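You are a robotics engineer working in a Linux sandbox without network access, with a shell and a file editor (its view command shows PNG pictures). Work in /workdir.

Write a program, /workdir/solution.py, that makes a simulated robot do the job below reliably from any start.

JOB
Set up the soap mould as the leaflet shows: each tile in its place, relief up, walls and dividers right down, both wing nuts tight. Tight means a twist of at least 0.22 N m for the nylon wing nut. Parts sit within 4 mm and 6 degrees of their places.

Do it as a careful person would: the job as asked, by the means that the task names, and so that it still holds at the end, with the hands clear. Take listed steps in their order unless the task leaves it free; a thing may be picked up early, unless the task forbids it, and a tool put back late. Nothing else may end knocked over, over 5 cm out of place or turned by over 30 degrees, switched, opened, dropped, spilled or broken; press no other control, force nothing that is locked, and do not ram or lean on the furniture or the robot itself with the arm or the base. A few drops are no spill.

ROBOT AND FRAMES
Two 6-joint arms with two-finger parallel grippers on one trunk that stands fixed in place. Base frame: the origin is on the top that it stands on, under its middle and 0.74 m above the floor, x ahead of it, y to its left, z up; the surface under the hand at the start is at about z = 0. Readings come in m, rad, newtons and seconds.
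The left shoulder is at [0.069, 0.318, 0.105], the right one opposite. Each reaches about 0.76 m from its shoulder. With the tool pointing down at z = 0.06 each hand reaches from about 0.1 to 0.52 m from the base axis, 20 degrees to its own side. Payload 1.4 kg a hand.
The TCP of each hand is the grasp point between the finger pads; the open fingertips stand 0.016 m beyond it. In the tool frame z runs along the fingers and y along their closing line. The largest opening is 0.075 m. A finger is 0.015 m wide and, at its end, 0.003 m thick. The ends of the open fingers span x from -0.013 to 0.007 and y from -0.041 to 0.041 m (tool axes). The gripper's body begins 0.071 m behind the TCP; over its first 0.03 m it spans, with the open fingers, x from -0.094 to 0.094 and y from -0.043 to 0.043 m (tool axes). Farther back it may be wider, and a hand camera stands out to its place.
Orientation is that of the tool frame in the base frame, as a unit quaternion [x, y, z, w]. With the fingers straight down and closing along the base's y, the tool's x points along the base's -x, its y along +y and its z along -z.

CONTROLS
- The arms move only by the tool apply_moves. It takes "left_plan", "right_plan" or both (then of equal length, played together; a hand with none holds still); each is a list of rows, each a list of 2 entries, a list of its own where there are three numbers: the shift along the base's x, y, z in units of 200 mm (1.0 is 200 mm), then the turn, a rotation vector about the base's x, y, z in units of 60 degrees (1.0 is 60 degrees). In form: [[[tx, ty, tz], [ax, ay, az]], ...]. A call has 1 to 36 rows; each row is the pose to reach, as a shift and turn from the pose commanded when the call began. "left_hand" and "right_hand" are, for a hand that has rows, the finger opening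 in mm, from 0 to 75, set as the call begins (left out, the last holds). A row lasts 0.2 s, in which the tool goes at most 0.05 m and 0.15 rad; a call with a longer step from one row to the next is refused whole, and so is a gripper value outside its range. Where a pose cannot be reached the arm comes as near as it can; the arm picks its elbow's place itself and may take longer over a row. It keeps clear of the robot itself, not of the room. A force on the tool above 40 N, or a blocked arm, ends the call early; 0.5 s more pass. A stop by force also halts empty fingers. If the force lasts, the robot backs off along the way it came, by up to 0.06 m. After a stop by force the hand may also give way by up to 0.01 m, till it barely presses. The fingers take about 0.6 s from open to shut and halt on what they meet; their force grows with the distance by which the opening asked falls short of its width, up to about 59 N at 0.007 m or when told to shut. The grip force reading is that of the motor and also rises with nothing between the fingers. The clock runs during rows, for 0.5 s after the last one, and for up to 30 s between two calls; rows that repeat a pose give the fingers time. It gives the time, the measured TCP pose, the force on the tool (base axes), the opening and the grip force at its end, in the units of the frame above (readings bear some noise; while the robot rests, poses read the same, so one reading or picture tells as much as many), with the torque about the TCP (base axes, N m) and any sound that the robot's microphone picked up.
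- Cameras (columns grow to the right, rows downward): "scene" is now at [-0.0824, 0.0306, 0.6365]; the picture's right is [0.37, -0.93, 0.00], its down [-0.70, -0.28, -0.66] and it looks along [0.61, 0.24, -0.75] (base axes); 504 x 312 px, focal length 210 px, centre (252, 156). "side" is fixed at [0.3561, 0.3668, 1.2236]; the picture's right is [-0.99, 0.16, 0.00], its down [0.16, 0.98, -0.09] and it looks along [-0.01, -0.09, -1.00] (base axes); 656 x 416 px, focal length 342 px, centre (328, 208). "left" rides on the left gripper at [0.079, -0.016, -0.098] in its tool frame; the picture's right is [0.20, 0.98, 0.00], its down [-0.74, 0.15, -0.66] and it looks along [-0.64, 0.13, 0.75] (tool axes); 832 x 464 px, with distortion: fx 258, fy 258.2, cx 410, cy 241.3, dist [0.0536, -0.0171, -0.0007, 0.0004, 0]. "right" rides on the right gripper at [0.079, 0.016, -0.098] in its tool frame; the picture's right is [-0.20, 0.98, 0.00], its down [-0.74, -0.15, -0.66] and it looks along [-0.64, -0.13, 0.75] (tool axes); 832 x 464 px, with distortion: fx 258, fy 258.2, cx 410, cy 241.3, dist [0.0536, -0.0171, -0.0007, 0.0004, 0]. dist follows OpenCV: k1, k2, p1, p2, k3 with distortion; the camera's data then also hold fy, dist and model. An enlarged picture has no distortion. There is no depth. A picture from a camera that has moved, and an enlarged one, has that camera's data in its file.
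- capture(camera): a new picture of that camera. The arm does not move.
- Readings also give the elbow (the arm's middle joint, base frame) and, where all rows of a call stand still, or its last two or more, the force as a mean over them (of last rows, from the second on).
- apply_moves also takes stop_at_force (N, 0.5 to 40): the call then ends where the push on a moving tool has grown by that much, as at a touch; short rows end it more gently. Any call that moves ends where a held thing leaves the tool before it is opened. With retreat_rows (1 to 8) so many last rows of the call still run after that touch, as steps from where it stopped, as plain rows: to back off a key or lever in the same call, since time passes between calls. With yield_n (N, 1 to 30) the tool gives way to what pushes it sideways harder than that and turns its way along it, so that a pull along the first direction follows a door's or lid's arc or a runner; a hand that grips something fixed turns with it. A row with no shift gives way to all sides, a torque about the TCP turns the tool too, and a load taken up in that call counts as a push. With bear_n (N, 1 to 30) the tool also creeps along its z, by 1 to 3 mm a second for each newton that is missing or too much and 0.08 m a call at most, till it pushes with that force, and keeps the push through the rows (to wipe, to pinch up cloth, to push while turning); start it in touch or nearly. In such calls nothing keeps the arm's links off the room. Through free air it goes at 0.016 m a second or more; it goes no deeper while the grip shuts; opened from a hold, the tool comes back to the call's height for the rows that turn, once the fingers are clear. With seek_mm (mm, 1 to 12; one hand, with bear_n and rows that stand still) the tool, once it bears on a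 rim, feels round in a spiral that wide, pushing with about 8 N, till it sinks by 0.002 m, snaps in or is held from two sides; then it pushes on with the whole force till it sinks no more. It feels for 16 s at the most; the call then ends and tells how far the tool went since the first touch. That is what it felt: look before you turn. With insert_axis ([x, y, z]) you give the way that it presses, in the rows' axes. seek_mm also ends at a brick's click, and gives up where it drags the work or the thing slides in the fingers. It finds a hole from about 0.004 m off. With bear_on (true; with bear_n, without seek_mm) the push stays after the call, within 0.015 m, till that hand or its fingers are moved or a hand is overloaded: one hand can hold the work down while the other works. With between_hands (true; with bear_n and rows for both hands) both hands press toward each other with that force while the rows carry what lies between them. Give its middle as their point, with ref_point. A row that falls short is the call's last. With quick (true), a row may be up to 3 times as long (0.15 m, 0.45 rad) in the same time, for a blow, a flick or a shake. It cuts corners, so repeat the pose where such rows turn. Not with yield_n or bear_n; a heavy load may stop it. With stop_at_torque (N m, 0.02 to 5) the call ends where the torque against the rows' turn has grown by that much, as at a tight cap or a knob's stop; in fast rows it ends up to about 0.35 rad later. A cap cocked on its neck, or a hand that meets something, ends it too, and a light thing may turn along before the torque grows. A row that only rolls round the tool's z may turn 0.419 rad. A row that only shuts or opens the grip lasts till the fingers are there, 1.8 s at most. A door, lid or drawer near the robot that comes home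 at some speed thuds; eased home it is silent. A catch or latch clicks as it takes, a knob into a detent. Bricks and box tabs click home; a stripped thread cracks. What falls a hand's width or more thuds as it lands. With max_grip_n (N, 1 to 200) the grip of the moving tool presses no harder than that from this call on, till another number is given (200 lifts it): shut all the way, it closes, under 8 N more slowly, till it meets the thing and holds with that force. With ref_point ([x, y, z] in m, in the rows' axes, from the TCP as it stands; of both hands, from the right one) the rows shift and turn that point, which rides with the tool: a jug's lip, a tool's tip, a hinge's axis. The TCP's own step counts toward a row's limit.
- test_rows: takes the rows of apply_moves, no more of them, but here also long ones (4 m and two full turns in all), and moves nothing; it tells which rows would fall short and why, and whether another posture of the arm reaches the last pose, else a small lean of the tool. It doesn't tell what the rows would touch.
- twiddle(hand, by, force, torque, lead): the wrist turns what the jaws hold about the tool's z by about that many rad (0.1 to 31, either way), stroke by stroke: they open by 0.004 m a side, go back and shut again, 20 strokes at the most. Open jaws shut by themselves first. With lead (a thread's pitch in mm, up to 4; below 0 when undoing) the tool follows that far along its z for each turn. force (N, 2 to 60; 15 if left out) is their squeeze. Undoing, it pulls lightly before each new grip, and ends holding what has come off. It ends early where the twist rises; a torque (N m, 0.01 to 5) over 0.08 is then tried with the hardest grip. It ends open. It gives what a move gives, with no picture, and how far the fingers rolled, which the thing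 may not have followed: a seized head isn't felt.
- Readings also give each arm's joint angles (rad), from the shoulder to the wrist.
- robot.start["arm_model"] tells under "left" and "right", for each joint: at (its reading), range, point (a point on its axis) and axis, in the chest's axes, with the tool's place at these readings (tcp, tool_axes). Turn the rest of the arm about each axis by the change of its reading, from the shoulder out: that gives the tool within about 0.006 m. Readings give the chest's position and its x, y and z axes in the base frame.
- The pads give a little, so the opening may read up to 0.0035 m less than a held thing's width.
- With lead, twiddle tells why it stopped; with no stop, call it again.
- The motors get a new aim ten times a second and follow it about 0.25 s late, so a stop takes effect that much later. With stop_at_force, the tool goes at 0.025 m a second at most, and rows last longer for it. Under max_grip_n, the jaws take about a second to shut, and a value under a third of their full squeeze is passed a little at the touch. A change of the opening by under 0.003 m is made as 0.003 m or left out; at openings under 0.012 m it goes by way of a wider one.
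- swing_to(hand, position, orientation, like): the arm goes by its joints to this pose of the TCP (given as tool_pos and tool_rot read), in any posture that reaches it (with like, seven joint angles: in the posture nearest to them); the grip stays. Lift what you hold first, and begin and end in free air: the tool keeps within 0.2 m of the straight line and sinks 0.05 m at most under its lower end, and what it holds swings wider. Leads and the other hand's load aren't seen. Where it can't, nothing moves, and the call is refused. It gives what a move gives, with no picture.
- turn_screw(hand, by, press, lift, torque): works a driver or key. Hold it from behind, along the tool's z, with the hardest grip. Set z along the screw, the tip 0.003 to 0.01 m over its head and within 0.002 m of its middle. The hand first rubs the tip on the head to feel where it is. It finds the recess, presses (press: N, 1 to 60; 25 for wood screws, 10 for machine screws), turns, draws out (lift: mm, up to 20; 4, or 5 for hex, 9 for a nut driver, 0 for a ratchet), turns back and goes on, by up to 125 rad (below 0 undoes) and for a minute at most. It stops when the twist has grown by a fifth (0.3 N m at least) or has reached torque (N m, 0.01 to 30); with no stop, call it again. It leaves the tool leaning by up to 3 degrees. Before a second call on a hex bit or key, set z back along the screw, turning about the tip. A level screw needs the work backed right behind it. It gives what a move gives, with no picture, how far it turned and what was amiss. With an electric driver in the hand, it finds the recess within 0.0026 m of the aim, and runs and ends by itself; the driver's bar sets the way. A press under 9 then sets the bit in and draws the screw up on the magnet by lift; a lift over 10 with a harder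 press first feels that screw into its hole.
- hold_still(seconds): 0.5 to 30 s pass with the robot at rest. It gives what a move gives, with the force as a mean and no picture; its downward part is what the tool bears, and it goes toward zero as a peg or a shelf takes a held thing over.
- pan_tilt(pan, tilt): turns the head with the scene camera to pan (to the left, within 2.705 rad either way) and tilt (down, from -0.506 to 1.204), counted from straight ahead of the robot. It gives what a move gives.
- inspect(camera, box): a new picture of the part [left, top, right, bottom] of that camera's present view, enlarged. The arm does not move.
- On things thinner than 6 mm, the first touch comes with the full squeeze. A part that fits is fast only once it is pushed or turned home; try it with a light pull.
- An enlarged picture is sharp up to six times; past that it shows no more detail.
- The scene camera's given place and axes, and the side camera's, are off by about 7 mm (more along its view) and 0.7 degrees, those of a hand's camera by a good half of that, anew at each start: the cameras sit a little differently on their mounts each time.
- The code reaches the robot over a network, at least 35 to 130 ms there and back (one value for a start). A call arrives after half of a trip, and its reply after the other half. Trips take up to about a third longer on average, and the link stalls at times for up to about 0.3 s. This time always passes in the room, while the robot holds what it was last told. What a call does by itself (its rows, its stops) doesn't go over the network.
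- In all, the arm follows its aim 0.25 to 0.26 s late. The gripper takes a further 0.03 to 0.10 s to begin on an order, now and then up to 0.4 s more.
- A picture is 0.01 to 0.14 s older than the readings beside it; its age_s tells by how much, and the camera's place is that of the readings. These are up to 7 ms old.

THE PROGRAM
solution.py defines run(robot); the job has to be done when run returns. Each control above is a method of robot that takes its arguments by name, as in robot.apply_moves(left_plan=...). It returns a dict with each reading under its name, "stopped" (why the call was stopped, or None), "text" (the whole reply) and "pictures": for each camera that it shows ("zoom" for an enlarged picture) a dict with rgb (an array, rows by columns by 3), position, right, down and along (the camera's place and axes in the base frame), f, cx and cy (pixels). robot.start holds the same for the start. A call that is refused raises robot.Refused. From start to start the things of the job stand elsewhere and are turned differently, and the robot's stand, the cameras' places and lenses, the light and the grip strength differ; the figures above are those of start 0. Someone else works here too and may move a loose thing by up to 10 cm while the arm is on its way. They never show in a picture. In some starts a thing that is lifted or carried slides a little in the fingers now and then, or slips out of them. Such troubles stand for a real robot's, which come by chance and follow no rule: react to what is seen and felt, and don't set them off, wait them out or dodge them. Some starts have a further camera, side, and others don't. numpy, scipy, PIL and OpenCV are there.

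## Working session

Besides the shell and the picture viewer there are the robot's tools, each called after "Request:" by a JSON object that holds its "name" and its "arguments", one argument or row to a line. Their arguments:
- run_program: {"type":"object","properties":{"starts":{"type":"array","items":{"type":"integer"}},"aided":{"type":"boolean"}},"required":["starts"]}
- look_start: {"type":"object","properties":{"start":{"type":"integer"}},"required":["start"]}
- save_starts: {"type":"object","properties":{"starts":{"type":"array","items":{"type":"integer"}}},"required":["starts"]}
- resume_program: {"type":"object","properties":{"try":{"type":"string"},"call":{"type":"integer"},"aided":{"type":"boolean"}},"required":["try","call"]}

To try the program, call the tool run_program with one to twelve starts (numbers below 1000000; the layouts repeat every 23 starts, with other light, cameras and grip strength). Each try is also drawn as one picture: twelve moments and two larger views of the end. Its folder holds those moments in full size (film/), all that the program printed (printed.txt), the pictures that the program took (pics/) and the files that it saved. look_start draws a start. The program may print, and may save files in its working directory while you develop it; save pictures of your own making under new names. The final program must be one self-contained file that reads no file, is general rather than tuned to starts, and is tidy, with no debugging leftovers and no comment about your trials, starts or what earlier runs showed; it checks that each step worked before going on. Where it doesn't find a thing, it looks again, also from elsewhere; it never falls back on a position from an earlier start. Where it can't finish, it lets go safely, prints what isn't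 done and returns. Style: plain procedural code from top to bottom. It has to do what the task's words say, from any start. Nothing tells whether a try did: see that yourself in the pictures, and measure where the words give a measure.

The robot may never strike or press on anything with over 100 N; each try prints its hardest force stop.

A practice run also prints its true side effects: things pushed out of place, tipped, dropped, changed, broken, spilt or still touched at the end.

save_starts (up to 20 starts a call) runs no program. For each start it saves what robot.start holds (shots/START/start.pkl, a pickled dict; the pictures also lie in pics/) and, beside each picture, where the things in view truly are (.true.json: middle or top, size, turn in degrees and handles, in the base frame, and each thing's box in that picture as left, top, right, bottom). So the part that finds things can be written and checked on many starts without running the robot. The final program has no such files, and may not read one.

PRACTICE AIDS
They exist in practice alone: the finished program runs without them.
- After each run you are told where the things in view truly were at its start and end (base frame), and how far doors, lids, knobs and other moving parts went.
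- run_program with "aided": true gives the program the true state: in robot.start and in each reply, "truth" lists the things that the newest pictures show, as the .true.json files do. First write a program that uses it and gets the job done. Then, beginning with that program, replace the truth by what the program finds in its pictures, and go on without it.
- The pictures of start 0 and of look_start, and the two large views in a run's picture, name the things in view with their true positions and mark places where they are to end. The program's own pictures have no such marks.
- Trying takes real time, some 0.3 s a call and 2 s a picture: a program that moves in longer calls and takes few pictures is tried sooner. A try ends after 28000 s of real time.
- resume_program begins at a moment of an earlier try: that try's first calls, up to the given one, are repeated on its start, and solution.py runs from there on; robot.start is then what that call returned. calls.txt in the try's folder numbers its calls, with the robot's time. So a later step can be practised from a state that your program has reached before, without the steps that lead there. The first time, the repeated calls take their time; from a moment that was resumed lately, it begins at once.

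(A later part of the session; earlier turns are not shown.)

View /workdir/dev/scene_m0.png

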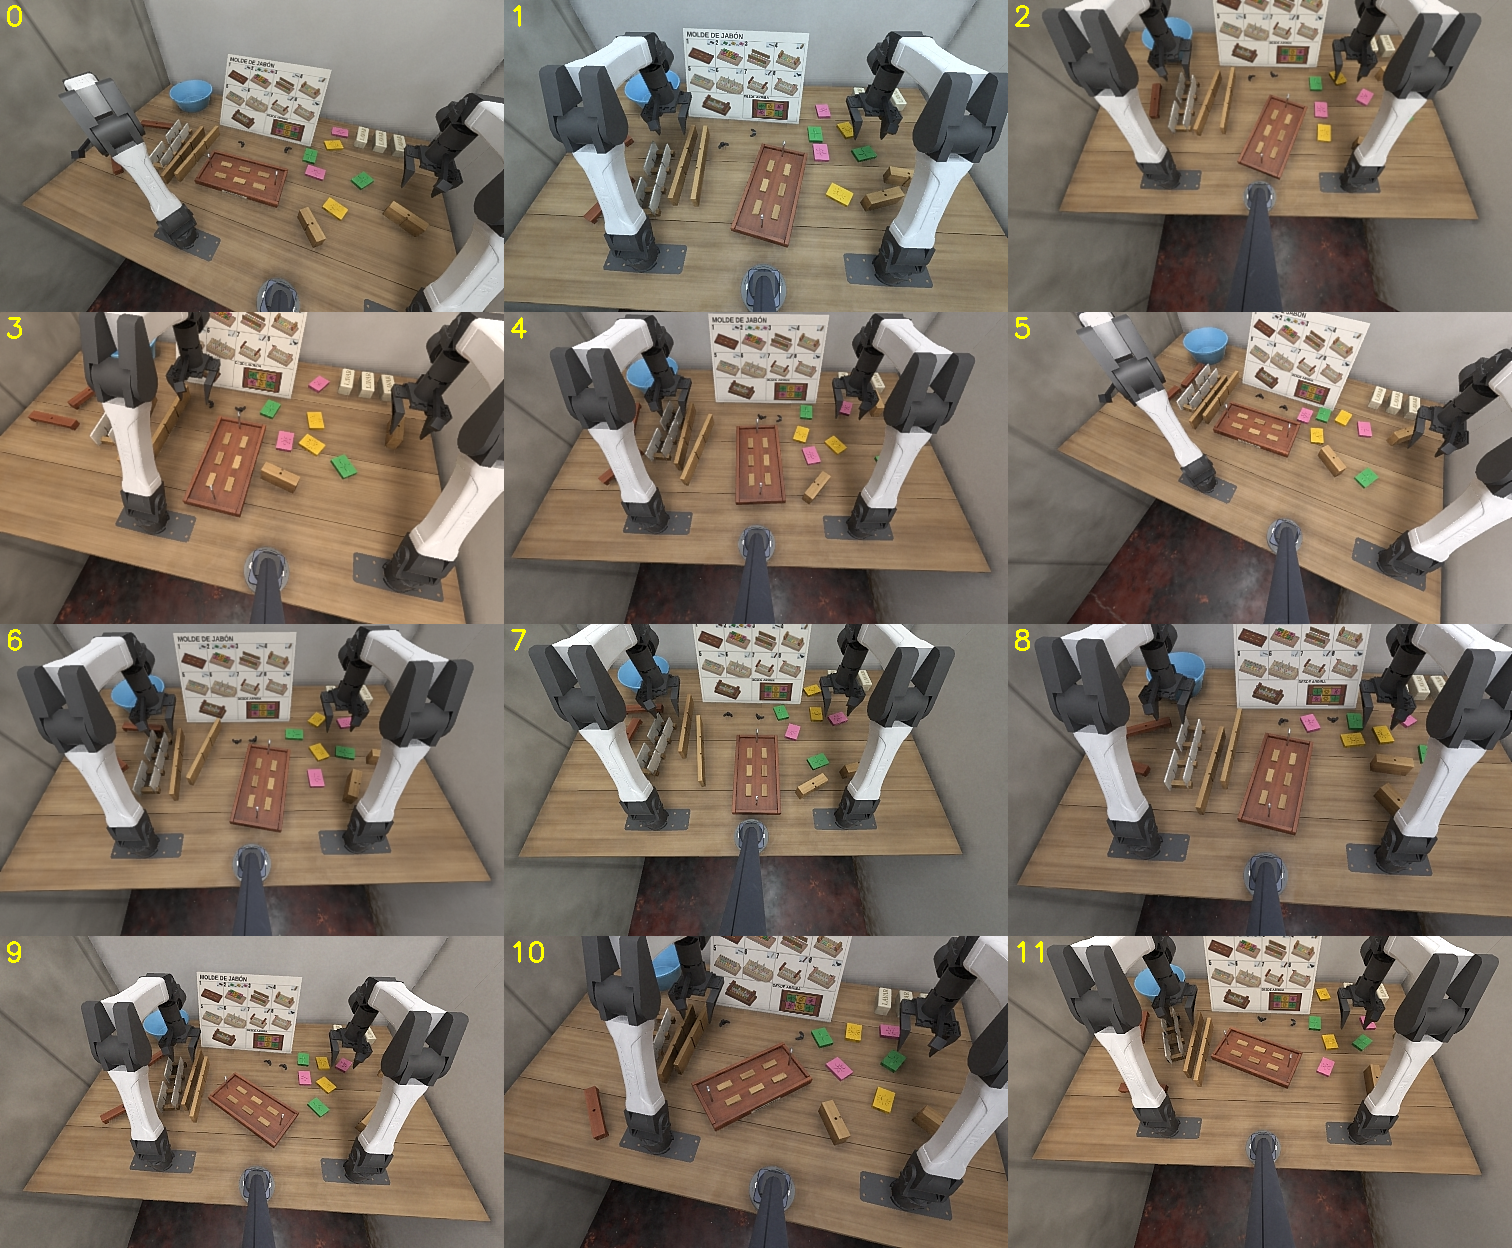

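View /workdir/dev/scene_m1.png

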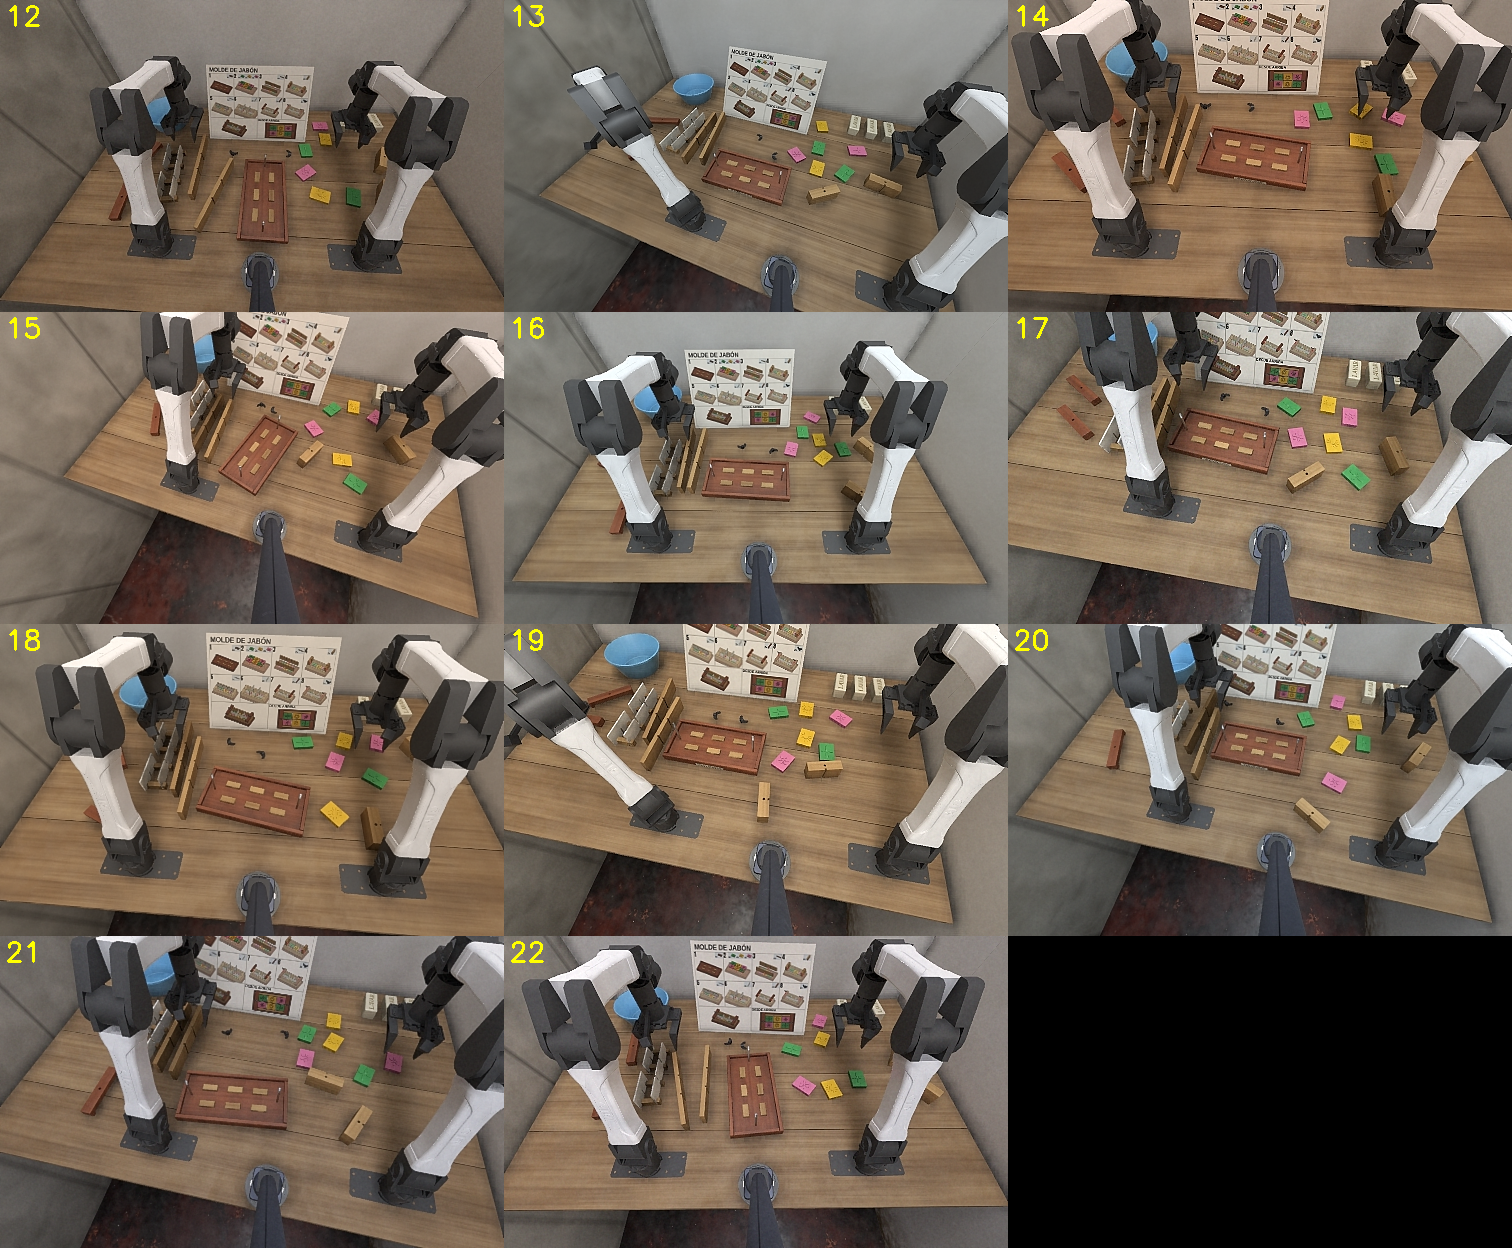

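```bash
cd /workdir && cat > dev/lay.py <<'EOF'
import json,glob,numpy as np,collections
allt={}
for i in range(23):
    T={}
    for f in glob.glob(f'shots/{i}/pics/*.true.json'):
        for t in json.load(open(f))['things']:
            T[(t['name'],tuple(t['centre']))]=t
    allt[i]=sorted(T.values(),key=lambda t:t['name'])
by=collections.defaultdict(list)
for i,ts in allt.items():
    for t in ts: by[t['name']].append((i,*t['centre'],t['yaw'],t['tilt'],*t['size']))
for n,v in by.items():
    v=np.array(v); print(n,len(v)); print('  min',v.min(0)[1:]); print('  max',v.max(0)[1:])
for n in ['mould base','long divider','side wall','clamp cleat','end block']:
    print(n)
    for r in by[n]: print('  ',r[:5])
json.dump(allt,open('dev/layouts.json','w'))
EOF
python3 dev/lay.py
cat > solution.py <<'EOF'
import numpy as np
def run(robot):
    r = robot.inspect(camera="scene", box=[220,50,336,146])
    print(r["text"]); print({k:(v if k!='rgb' else v.shape) for k,v in r["pictures"]["zoom"].items()})
    r = robot.inspect(camera="scene", box=[220,50,280,100])
    r = robot.inspect(camera="scene", box=[275,55,335,105])
    r = robot.inspect(camera="scene", box=[215,85,275,135])
    r = robot.inspect(camera="scene", box=[265,95,330,146])
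    r = robot.inspect(camera="scene", box=[190,140,295,215])
    r = robot.inspect(camera="scene", box=[140,110,225,190])
    r = robot.inspect(camera="side", box=[170,140,280,290])
    r = robot.inspect(camera="side", box=[280,150,380,250])
    r = robot.inspect(camera="side", box=[280,240,390,370])
    print(r["text"]); print({k:(v if k!='rgb' else v.shape) for k,v in r["pictures"]["zoom"].items()})
    r = robot.inspect(camera="left", box=[0,100,400,400])
    print(r["text"]); print({k:(v if k!='rgb' else v.shape) for k,v in r["pictures"]["zoom"].items()})
    r = robot.inspect(camera="right", box=[280,0,500,150])
    print([m for m in dir(robot) if not m.startswith('_')])
EOF
```

```text
clamp cleat 46
  min [ 9.80e-02  4.06e-01  1.20e-02 -1.79e+02  0.00e+00  3.00e-02  1.56e-01
  2.40e-02]
  max [5.18e-01 7.50e-01 1.20e-02 1.80e+02 0.00e+00 3.00e-02 1.56e-01 2.40e-02]
end block 46
  min [ 1.21e-01 -5.39e-01  2.50e-02 -1.80e+02  0.00e+00  3.00e-02  1.02e-01
  5.00e-02]
  max [5.58e-01 4.20e-02 2.50e-02 1.73e+02 0.00e+00 3.00e-02 1.02e-01 5.00e-02]
flower tile 46
  min [ 2.52e-01 -4.50e-01  7.00e-03 -1.80e+02  0.00e+00  6.70e-02  4.70e-02
  1.50e-02]
  max [7.01e-01 8.80e-02 7.00e-03 1.79e+02 0.00e+00 6.70e-02 4.70e-02 1.50e-02]
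leaf tile 46
  min [ 2.29e-01 -5.42e-01  7.00e-03 -1.46e+02  0.00e+00  6.70e-02  4.70e-02
  1.50e-02]
  max [5.52e-01 8.20e-02 7.00e-03 1.78e+02 0.00e+00 6.70e-02 4.70e-02 1.50e-02]
long divider 23
  min [ 2.81e-01  2.34e-01  3.00e-02 -8.00e+00  0.00e+00  2.23e-01  4.00e-03
  5.00e-02]
  max [4.29e-01 5.37e-01 3.00e-02 2.00e+01 0.00e+00 2.23e-01 4.00e-03 5.00e-02]
mould base 23
  min [ 2.19e-01 -4.90e-02  4.70e-02 -1.75e+02  0.00e+00  3.04e-01  1.56e-01
  9.40e-02]
  max [3.39e-01 2.39e-01 4.70e-02 1.80e+02 0.00e+00 3.04e-01 1.56e-01 9.40e-02]
short divider 46
  min [ 2.08e-01  2.82e-01  3.00e-02 -8.00e+00  0.00e+00  1.11e-01  4.00e-03
  5.00e-02]
  max [4.94e-01 5.93e-01 3.00e-02 2.00e+01 0.00e+00 1.11e-01 4.00e-03 5.00e-02]
side wall 46
  min [ 2.39e-01  1.19e-01  2.50e-02 -1.77e+02  0.00e+00  2.80e-01  1.40e-02
  5.00e-02]
  max [4.28e-01 4.81e-01 2.50e-02 1.60e+01 0.00e+00 2.80e-01 1.40e-02 5.00e-02]
sun tile 46
  min [ 2.31e-01 -3.63e-01  7.00e-03 -1.64e+02  0.00e+00  6.70e-02  4.70e-02
  1.50e-02]
  max [6.90e-01 1.60e-02 7.00e-03 1.73e+02 0.00e+00 6.70e-02 4.70e-02 1.50e-02]
mould base
   (0, 0.321, 0.231, 0.047, -87.0)
   (1, 0.266, -0.021, 0.047, 166.0)
   (2, 0.234, -0.049, 0.047, 159.0)
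   (3, 0.27, 0.163, 0.047, -2.0)
   (4, 0.276, 0.0, 0.047, 4.0)
   (5, 0.339, 0.239, 0.047, -88.0)
   (6, 0.253, -0.042, 0.047, -11.0)
   (7, 0.225, -0.017, 0.047, 179.0)
   (8, 0.27, -0.026, 0.047, 169.0)
   (9, 0.267, 0.027, 0.047, 55.0)
   (10, 0.273, 0.107, 0.047, -48.0)
   (11, 0.337, 0.031, 0.047, 68.0)
   (12, 0.238, -0.005, 0.047, 180.0)
   (13, 0.278, 0.202, 0.047, -89.0)
   (14, 0.311, 0.025, 0.047, -99.0)
   (15, 0.255, 0.103, 0.047, 164.0)
   (16, 0.279, 0.04, 0.047, 87.0)
   (17, 0.287, 0.178, 0.047, -96.0)
   (18, 0.26, 0.025, 0.047, 79.0)
   (19, 0.326, 0.229, 0.047, -91.0)
   (20, 0.336, 0.113, 0.047, -92.0)
   (21, 0.219, 0.131, 0.047, 96.0)
   (22, 0.289, 0.016, 0.047, -175.0)
long divider
   (0, 0.358, 0.537, 0.03, 7.0)
   (1, 0.281, 0.316, 0.03, 4.0)
   (2, 0.356, 0.271, 0.03, 0.0)
   (3, 0.368, 0.52, 0.03, 2.0)
   (4, 0.392, 0.316, 0.03, -5.0)
   (5, 0.425, 0.521, 0.03, 2.0)
   (6, 0.342, 0.311, 0.03, 0.0)
   (7, 0.327, 0.328, 0.03, -8.0)
   (8, 0.343, 0.234, 0.03, 0.0)
   (9, 0.353, 0.323, 0.03, 7.0)
   (10, 0.356, 0.416, 0.03, 6.0)
   (11, 0.429, 0.342, 0.03, 20.0)
   (12, 0.315, 0.323, 0.03, 8.0)
   (13, 0.395, 0.519, 0.03, -5.0)
   (14, 0.329, 0.331, 0.03, 10.0)
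   (15, 0.371, 0.386, 0.03, -1.0)
   (16, 0.324, 0.316, 0.03, -2.0)
   (17, 0.312, 0.463, 0.03, 1.0)
   (18, 0.393, 0.31, 0.03, 1.0)
   (19, 0.393, 0.508, 0.03, -2.0)
   (20, 0.353, 0.422, 0.03, 0.0)
   (21, 0.395, 0.429, 0.03, -2.0)
   (22, 0.359, 0.329, 0.03, 4.0)
side wall
   (0, 0.364, 0.433, 0.025, -3.0)
   (0, 0.338, 0.481, 0.025, 1.0)
   (1, 0.344, 0.208, 0.025, -177.0)
   (1, 0.344, 0.261, 0.025, -1.0)
   (2, 0.376, 0.128, 0.025, -4.0)
   (2, 0.365, 0.202, 0.025, -11.0)
   (3, 0.37, 0.38, 0.025, -3.0)
   (3, 0.326, 0.464, 0.025, 6.0)
   (4, 0.322, 0.212, 0.025, -11.0)
   (4, 0.38, 0.27, 0.025, 0.0)
   (5, 0.424, 0.437, 0.025, 0.0)
   (5, 0.38, 0.47, 0.025, 0.0)
   (6, 0.393, 0.159, 0.025, -17.0)
   (6, 0.342, 0.252, 0.025, 4.0)
   (7, 0.313, 0.186, 0.025, 8.0)
   (7, 0.426, 0.254, 0.025, 1.0)
   (8, 0.373, 0.119, 0.025, -4.0)
   (8, 0.291, 0.17, 0.025, -5.0)
   (9, 0.335, 0.231, 0.025, 1.0)
   (9, 0.38, 0.27, 0.025, 0.0)
   (10, 0.406, 0.318, 0.025, -3.0)
   (10, 0.367, 0.361, 0.025, 2.0)
   (11, 0.347, 0.226, 0.025, -1.0)
   (11, 0.38, 0.27, 0.025, 0.0)
   (12, 0.239, 0.161, 0.025, -16.0)
   (12, 0.354, 0.248, 0.025, 2.0)
   (13, 0.407, 0.407, 0.025, -172.0)
   (13, 0.389, 0.461, 0.025, 1.0)
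   (14, 0.335, 0.226, 0.025, -5.0)
   (14, 0.38, 0.27, 0.025, 0.0)
   (15, 0.295, 0.276, 0.025, 2.0)
   (15, 0.314, 0.332, 0.025, 0.0)
   (16, 0.362, 0.229, 0.025, -2.0)
   (16, 0.364, 0.274, 0.025, 2.0)
   (17, 0.321, 0.373, 0.025, 4.0)
   (17, 0.33, 0.42, 0.025, 0.0)
   (18, 0.325, 0.223, 0.025, 0.0)
   (18, 0.396, 0.267, 0.025, 3.0)
   (19, 0.341, 0.411, 0.025, -2.0)
   (19, 0.428, 0.457, 0.025, 4.0)
   (20, 0.314, 0.295, 0.025, 2.0)
   (20, 0.406, 0.344, 0.025, -3.0)
   (21, 0.393, 0.326, 0.025, -1.0)
   (21, 0.408, 0.38, 0.025, -1.0)
   (22, 0.322, 0.168, 0.025, 3.0)
   (22, 0.293, 0.249, 0.025, 16.0)
clamp cleat
   (0, 0.222, 0.73, 0.012, 141.0)
   (0, 0.444, 0.707, 0.012, 11.0)
   (1, 0.215, 0.453, 0.012, -114.0)
   (1, 0.469, 0.544, 0.012, -34.0)
   (2, 0.171, 0.406, 0.012, -59.0)
   (2, 0.374, 0.416, 0.012, -82.0)
   (3, 0.297, 0.75, 0.012, -1.0)
   (3, 0.439, 0.705, 0.012, -109.0)
   (4, 0.248, 0.469, 0.012, 56.0)
   (4, 0.459, 0.498, 0.012, 98.0)
   (5, 0.32, 0.657, 0.012, -97.0)
   (5, 0.495, 0.63, 0.012, -90.0)
   (6, 0.372, 0.502, 0.012, -37.0)
   (6, 0.517, 0.422, 0.012, -7.0)
   (7, 0.383, 0.471, 0.012, 80.0)
   (7, 0.518, 0.45, 0.012, -175.0)
   (8, 0.294, 0.44, 0.012, 166.0)
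   (8, 0.445, 0.416, 0.012, -156.0)
   (9, 0.232, 0.495, 0.012, -139.0)
   (9, 0.469, 0.478, 0.012, -125.0)
   (10, 0.098, 0.494, 0.012, 129.0)
   (10, 0.454, 0.574, 0.012, -96.0)
   (11, 0.187, 0.414, 0.012, 180.0)
   (11, 0.463, 0.501, 0.012, -82.0)
   (12, 0.203, 0.487, 0.012, -85.0)
   (12, 0.388, 0.474, 0.012, -107.0)
   (13, 0.251, 0.727, 0.012, 137.0)
   (13, 0.425, 0.692, 0.012, 17.0)
   (14, 0.241, 0.529, 0.012, -38.0)
   (14, 0.477, 0.507, 0.012, -47.0)
   (15, 0.275, 0.547, 0.012, 114.0)
   (15, 0.471, 0.521, 0.012, -60.0)
   (16, 0.156, 0.447, 0.012, 93.0)
   (16, 0.404, 0.575, 0.012, 73.0)
   (17, 0.272, 0.658, 0.012, -32.0)
   (17, 0.402, 0.699, 0.012, 149.0)
   (18, 0.159, 0.422, 0.012, -23.0)
   (18, 0.412, 0.497, 0.012, 121.0)
   (19, 0.347, 0.726, 0.012, -179.0)
   (19, 0.474, 0.677, 0.012, 39.0)
   (20, 0.23, 0.601, 0.012, 110.0)
   (20, 0.438, 0.54, 0.012, -90.0)
   (21, 0.169, 0.519, 0.012, -91.0)
   (21, 0.485, 0.556, 0.012, -72.0)
   (22, 0.273, 0.494, 0.012, -83.0)
   (22, 0.483, 0.456, 0.012, -82.0)
end block
   (0, 0.217, -0.037, 0.025, -50.0)
   (0, 0.346, -0.297, 0.025, -26.0)
   (1, 0.24, -0.327, 0.025, -163.0)
   (1, 0.314, -0.414, 0.025, -10.0)
   (2, 0.18, -0.379, 0.025, -21.0)
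   (2, 0.53, -0.533, 0.025, 20.0)
   (3, 0.244, 0.009, 0.025, 165.0)
   (3, 0.485, -0.313, 0.025, -98.0)
   (4, 0.177, -0.184, 0.025, -130.0)
   (4, 0.558, -0.462, 0.025, -87.0)
   (5, 0.303, -0.062, 0.025, 142.0)
   (5, 0.521, -0.281, 0.025, -135.0)
   (6, 0.337, -0.472, 0.025, 166.0)
   (6, 0.23, -0.33, 0.025, 66.0)
   (7, 0.229, -0.368, 0.025, -167.0)
   (7, 0.164, -0.199, 0.025, 30.0)
   (8, 0.329, -0.354, 0.025, 173.0)
   (8, 0.202, -0.335, 0.025, 124.0)
   (9, 0.231, -0.383, 0.025, 45.0)
   (9, 0.438, -0.539, 0.025, 154.0)
   (10, 0.195, -0.123, 0.025, 119.0)
   (10, 0.24, -0.381, 0.025, 146.0)
   (11, 0.238, -0.374, 0.025, 86.0)
   (11, 0.416, -0.532, 0.025, 92.0)
   (12, 0.256, -0.414, 0.025, 68.0)
   (12, 0.411, -0.46, 0.025, 67.0)
   (13, 0.387, -0.266, 0.025, -10.0)
   (13, 0.283, -0.075, 0.025, -146.0)
   (14, 0.313, -0.518, 0.025, -180.0)
   (14, 0.197, -0.315, 0.025, 90.0)
   (15, 0.292, -0.073, 0.025, -118.0)
   (15, 0.413, -0.383, 0.025, 127.0)
   (16, 0.21, -0.342, 0.025, -42.0)
   (16, 0.408, -0.436, 0.025, -58.0)
   (17, 0.194, -0.071, 0.025, -139.0)
   (17, 0.306, -0.318, 0.025, 107.0)
   (18, 0.187, -0.293, 0.025, 88.0)
   (18, 0.47, -0.493, 0.025, -63.0)
   (19, 0.293, -0.115, 0.025, 14.0)
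   (19, 0.154, 0.042, 0.025, 97.0)
   (20, 0.39, -0.401, 0.025, 57.0)
   (20, 0.121, -0.082, 0.025, -34.0)
   (21, 0.201, -0.206, 0.025, 62.0)
   (21, 0.323, -0.115, 0.025, 167.0)
   (22, 0.291, -0.534, 0.025, 128.0)
   (22, 0.441, -0.51, 0.025, 61.0)
```

Request:
{"name": "run_program", "arguments": {
  "starts": [0],
  "aided": true
}}

```text
start 0: the program ran to its end; ended at 2 s after 12 calls; force stops 0; side effects: none; picture: runs/003_start0/film.png
truly, at the start (base frame, m): mould base middle [0.321, 0.231, 0.047], turned -87.0 degrees; flower tile middle [0.439, -0.014, 0.007], turned -93.0 degrees; sun tile middle [0.609, -0.058, 0.007], turned -65.0 degrees; leaf tile middle [0.464, -0.178, 0.007], turned -37.0 degrees; leaf tile middle [0.515, 0.02, 0.007], turned 0.0 degrees; sun tile middle [0.315, -0.1, 0.007], turned 68.0 degrees; flower tile middle [0.701, -0.074, 0.007], turned -86.0 degrees; long divider middle [0.358, 0.537, 0.03], turned 7.0 degrees; side wall middle [0.364, 0.433, 0.025], turned -3.0 degrees; end block middle [0.217, -0.037, 0.025], turned -50.0 degrees; short divider middle [0.283, 0.576, 0.03], turned 7.0 degrees; clamp cleat middle [0.222, 0.73, 0.012], turned 141.0 degrees; side wall middle [0.338, 0.481, 0.025], turned 1.0 degrees; end block middle [0.346, -0.297, 0.025], turned -26.0 degrees; short divider middle [0.422, 0.593, 0.03], turned 7.0 degrees; clamp cleat middle [0.444, 0.707, 0.012], turned 11.0 degrees
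truly, at the end (base frame, m): mould base middle [0.321, 0.231, 0.047], turned -87.0 degrees; flower tile middle [0.439, -0.014, 0.007], turned -93.0 degrees; sun tile middle [0.609, -0.058, 0.007], turned -65.0 degrees; leaf tile middle [0.464, -0.178, 0.007], turned -37.0 degrees; leaf tile middle [0.515, 0.02, 0.007], turned 0.0 degrees; sun tile middle [0.315, -0.1, 0.007], turned 68.0 degrees; flower tile middle [0.701, -0.074, 0.007], turned -86.0 degrees; long divider middle [0.358, 0.537, 0.03], turned 7.0 degrees; side wall middle [0.364, 0.433, 0.025], turned -3.0 degrees; end block middle [0.217, -0.037, 0.025], turned -50.0 degrees; short divider middle [0.283, 0.576, 0.03], turned 7.0 degrees; clamp cleat middle [0.222, 0.73, 0.012], turned 141.0 degrees; side wall middle [0.338, 0.481, 0.025], turned 1.0 degrees; end block middle [0.346, -0.297, 0.025], turned -26.0 degrees; short divider middle [0.422, 0.593, 0.03], turned 7.0 degrees; clamp cleat middle [0.444, 0.707, 0.012], turned 11.0 degrees
3.25 times; it has an f, cx and cy of its own
{'position': array([-0.0824,  0.0306,  0.6365]), 'right': array([ 0.3669, -0.9303,  0.    ]), 'down': array([-0.7007, -0.2764, -0.6577]), 'along': array([ 0.6119,  0.2413, -0.7532]), 'f': 683.5, 'cx': 167.5, 'cy': 344.5, 'age_s': 0.046, 'rgb': (312, 504, 3)}
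3.20 times; it has an f, cx and cy of its own
{'position': array([0.3561, 0.3668, 1.2236]), 'right': array([-0.9876,  0.1571,  0.    ]), 'down': array([ 0.1565,  0.9835, -0.0913]), 'along': array([-0.0144, -0.0902, -0.9958]), 'f': 1095.0, 'cx': 305.6, 'cy': -102.4, 'age_s': 0.094, 'rgb': (416, 656, 3)}
1.56 times; it has an f, cx and cy of its own
{'position': array([0.1101, 0.6102, 0.2079]), 'right': array([-0.211 ,  0.9774,  0.0126]), 'down': array([0.7422, 0.1519, 0.6527]), 'along': array([ 0.6361,  0.1472, -0.7575]), 'f': 401.3, 'cx': 722.9, 'cy': 216.2, 'age_s': 0.038, 'rgb': (461, 832, 3)}
['Refused', 'start']
```

```bash
cd /workdir && ls -R runs/003_start0 | head -80; cat runs/003_start0/calls.txt; cat > dev/m.py <<'EOF'
import sys, numpy as np
from PIL import Image, ImageDraw
# usage: m.py out cols scale files...
out,cols,sc=sys.argv[1],int(sys.argv[2]),float(sys.argv[3])
fs=sys.argv[4:]
ims=[Image.open(f).convert('RGB') for f in fs]
ims=[i.resize((int(i.width*sc),int(i.height*sc)),Image.LANCZOS) for i in ims]
w=max(i.width for i in ims);h=max(i.height for i in ims)
rows=(len(ims)+cols-1)//cols
M=Image.new('RGB',(w*cols,h*rows))
d=ImageDraw.Draw(M)
for k,i in enumerate(ims):
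    M.paste(i,((k%cols)*w,(k//cols)*h)); d.text(((k%cols)*w+3,(k//cols)*h+3),fs[k].split('/')[-1],fill=(255,255,0))
M.save(out)
EOF
```

```text
runs/003_start0:
calls.txt
film
film.png
pics
printed.txt
solution.py

runs/003_start0/film:
00_0s.png
01_0s.png
02_0s.png
03_0s.png
04_0s.png
05_0s.png
06_2s.png
07_2s.png
08_2s.png
09_2s.png
10_2s.png
11_2s.png

runs/003_start0/pics:
000_left.json
000_left.png
000_right.json
000_right.png
000_scene.json
000_scene.png
000_side.json
000_side.png
001_zoom.json
001_zoom.png
002_zoom.json
002_zoom.png
003_zoom.json
003_zoom.png
004_zoom.json
004_zoom.png
005_zoom.json
005_zoom.png
006_zoom.json
006_zoom.png
007_zoom.json
007_zoom.png
008_zoom.json
008_zoom.png
009_zoom.json
009_zoom.png
010_zoom.json
010_zoom.png
011_zoom.json
011_zoom.png
012_zoom.json
012_zoom.png
1 0.1 s inspect
2 0.2 s inspect
3 0.3 s inspect
4 0.5 s inspect
5 0.6 s inspect
6 0.7 s inspect
7 0.9 s inspect
8 1.0 s inspect
9 1.1 s inspect
10 1.2 s inspect
11 1.4 s inspect
12 1.5 s inspect
```

```bash
cd /workdir && python3 dev/m.py dev/a.png 2 1.8 runs/003_start0/pics/00[2-5]_zoom.png; python3 dev/m.py dev/b.png 2 1.2 runs/003_start0/pics/00[6-9]_zoom.png runs/003_start0/pics/01[0-2]_zoom.png
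```

```text
(no output)
```

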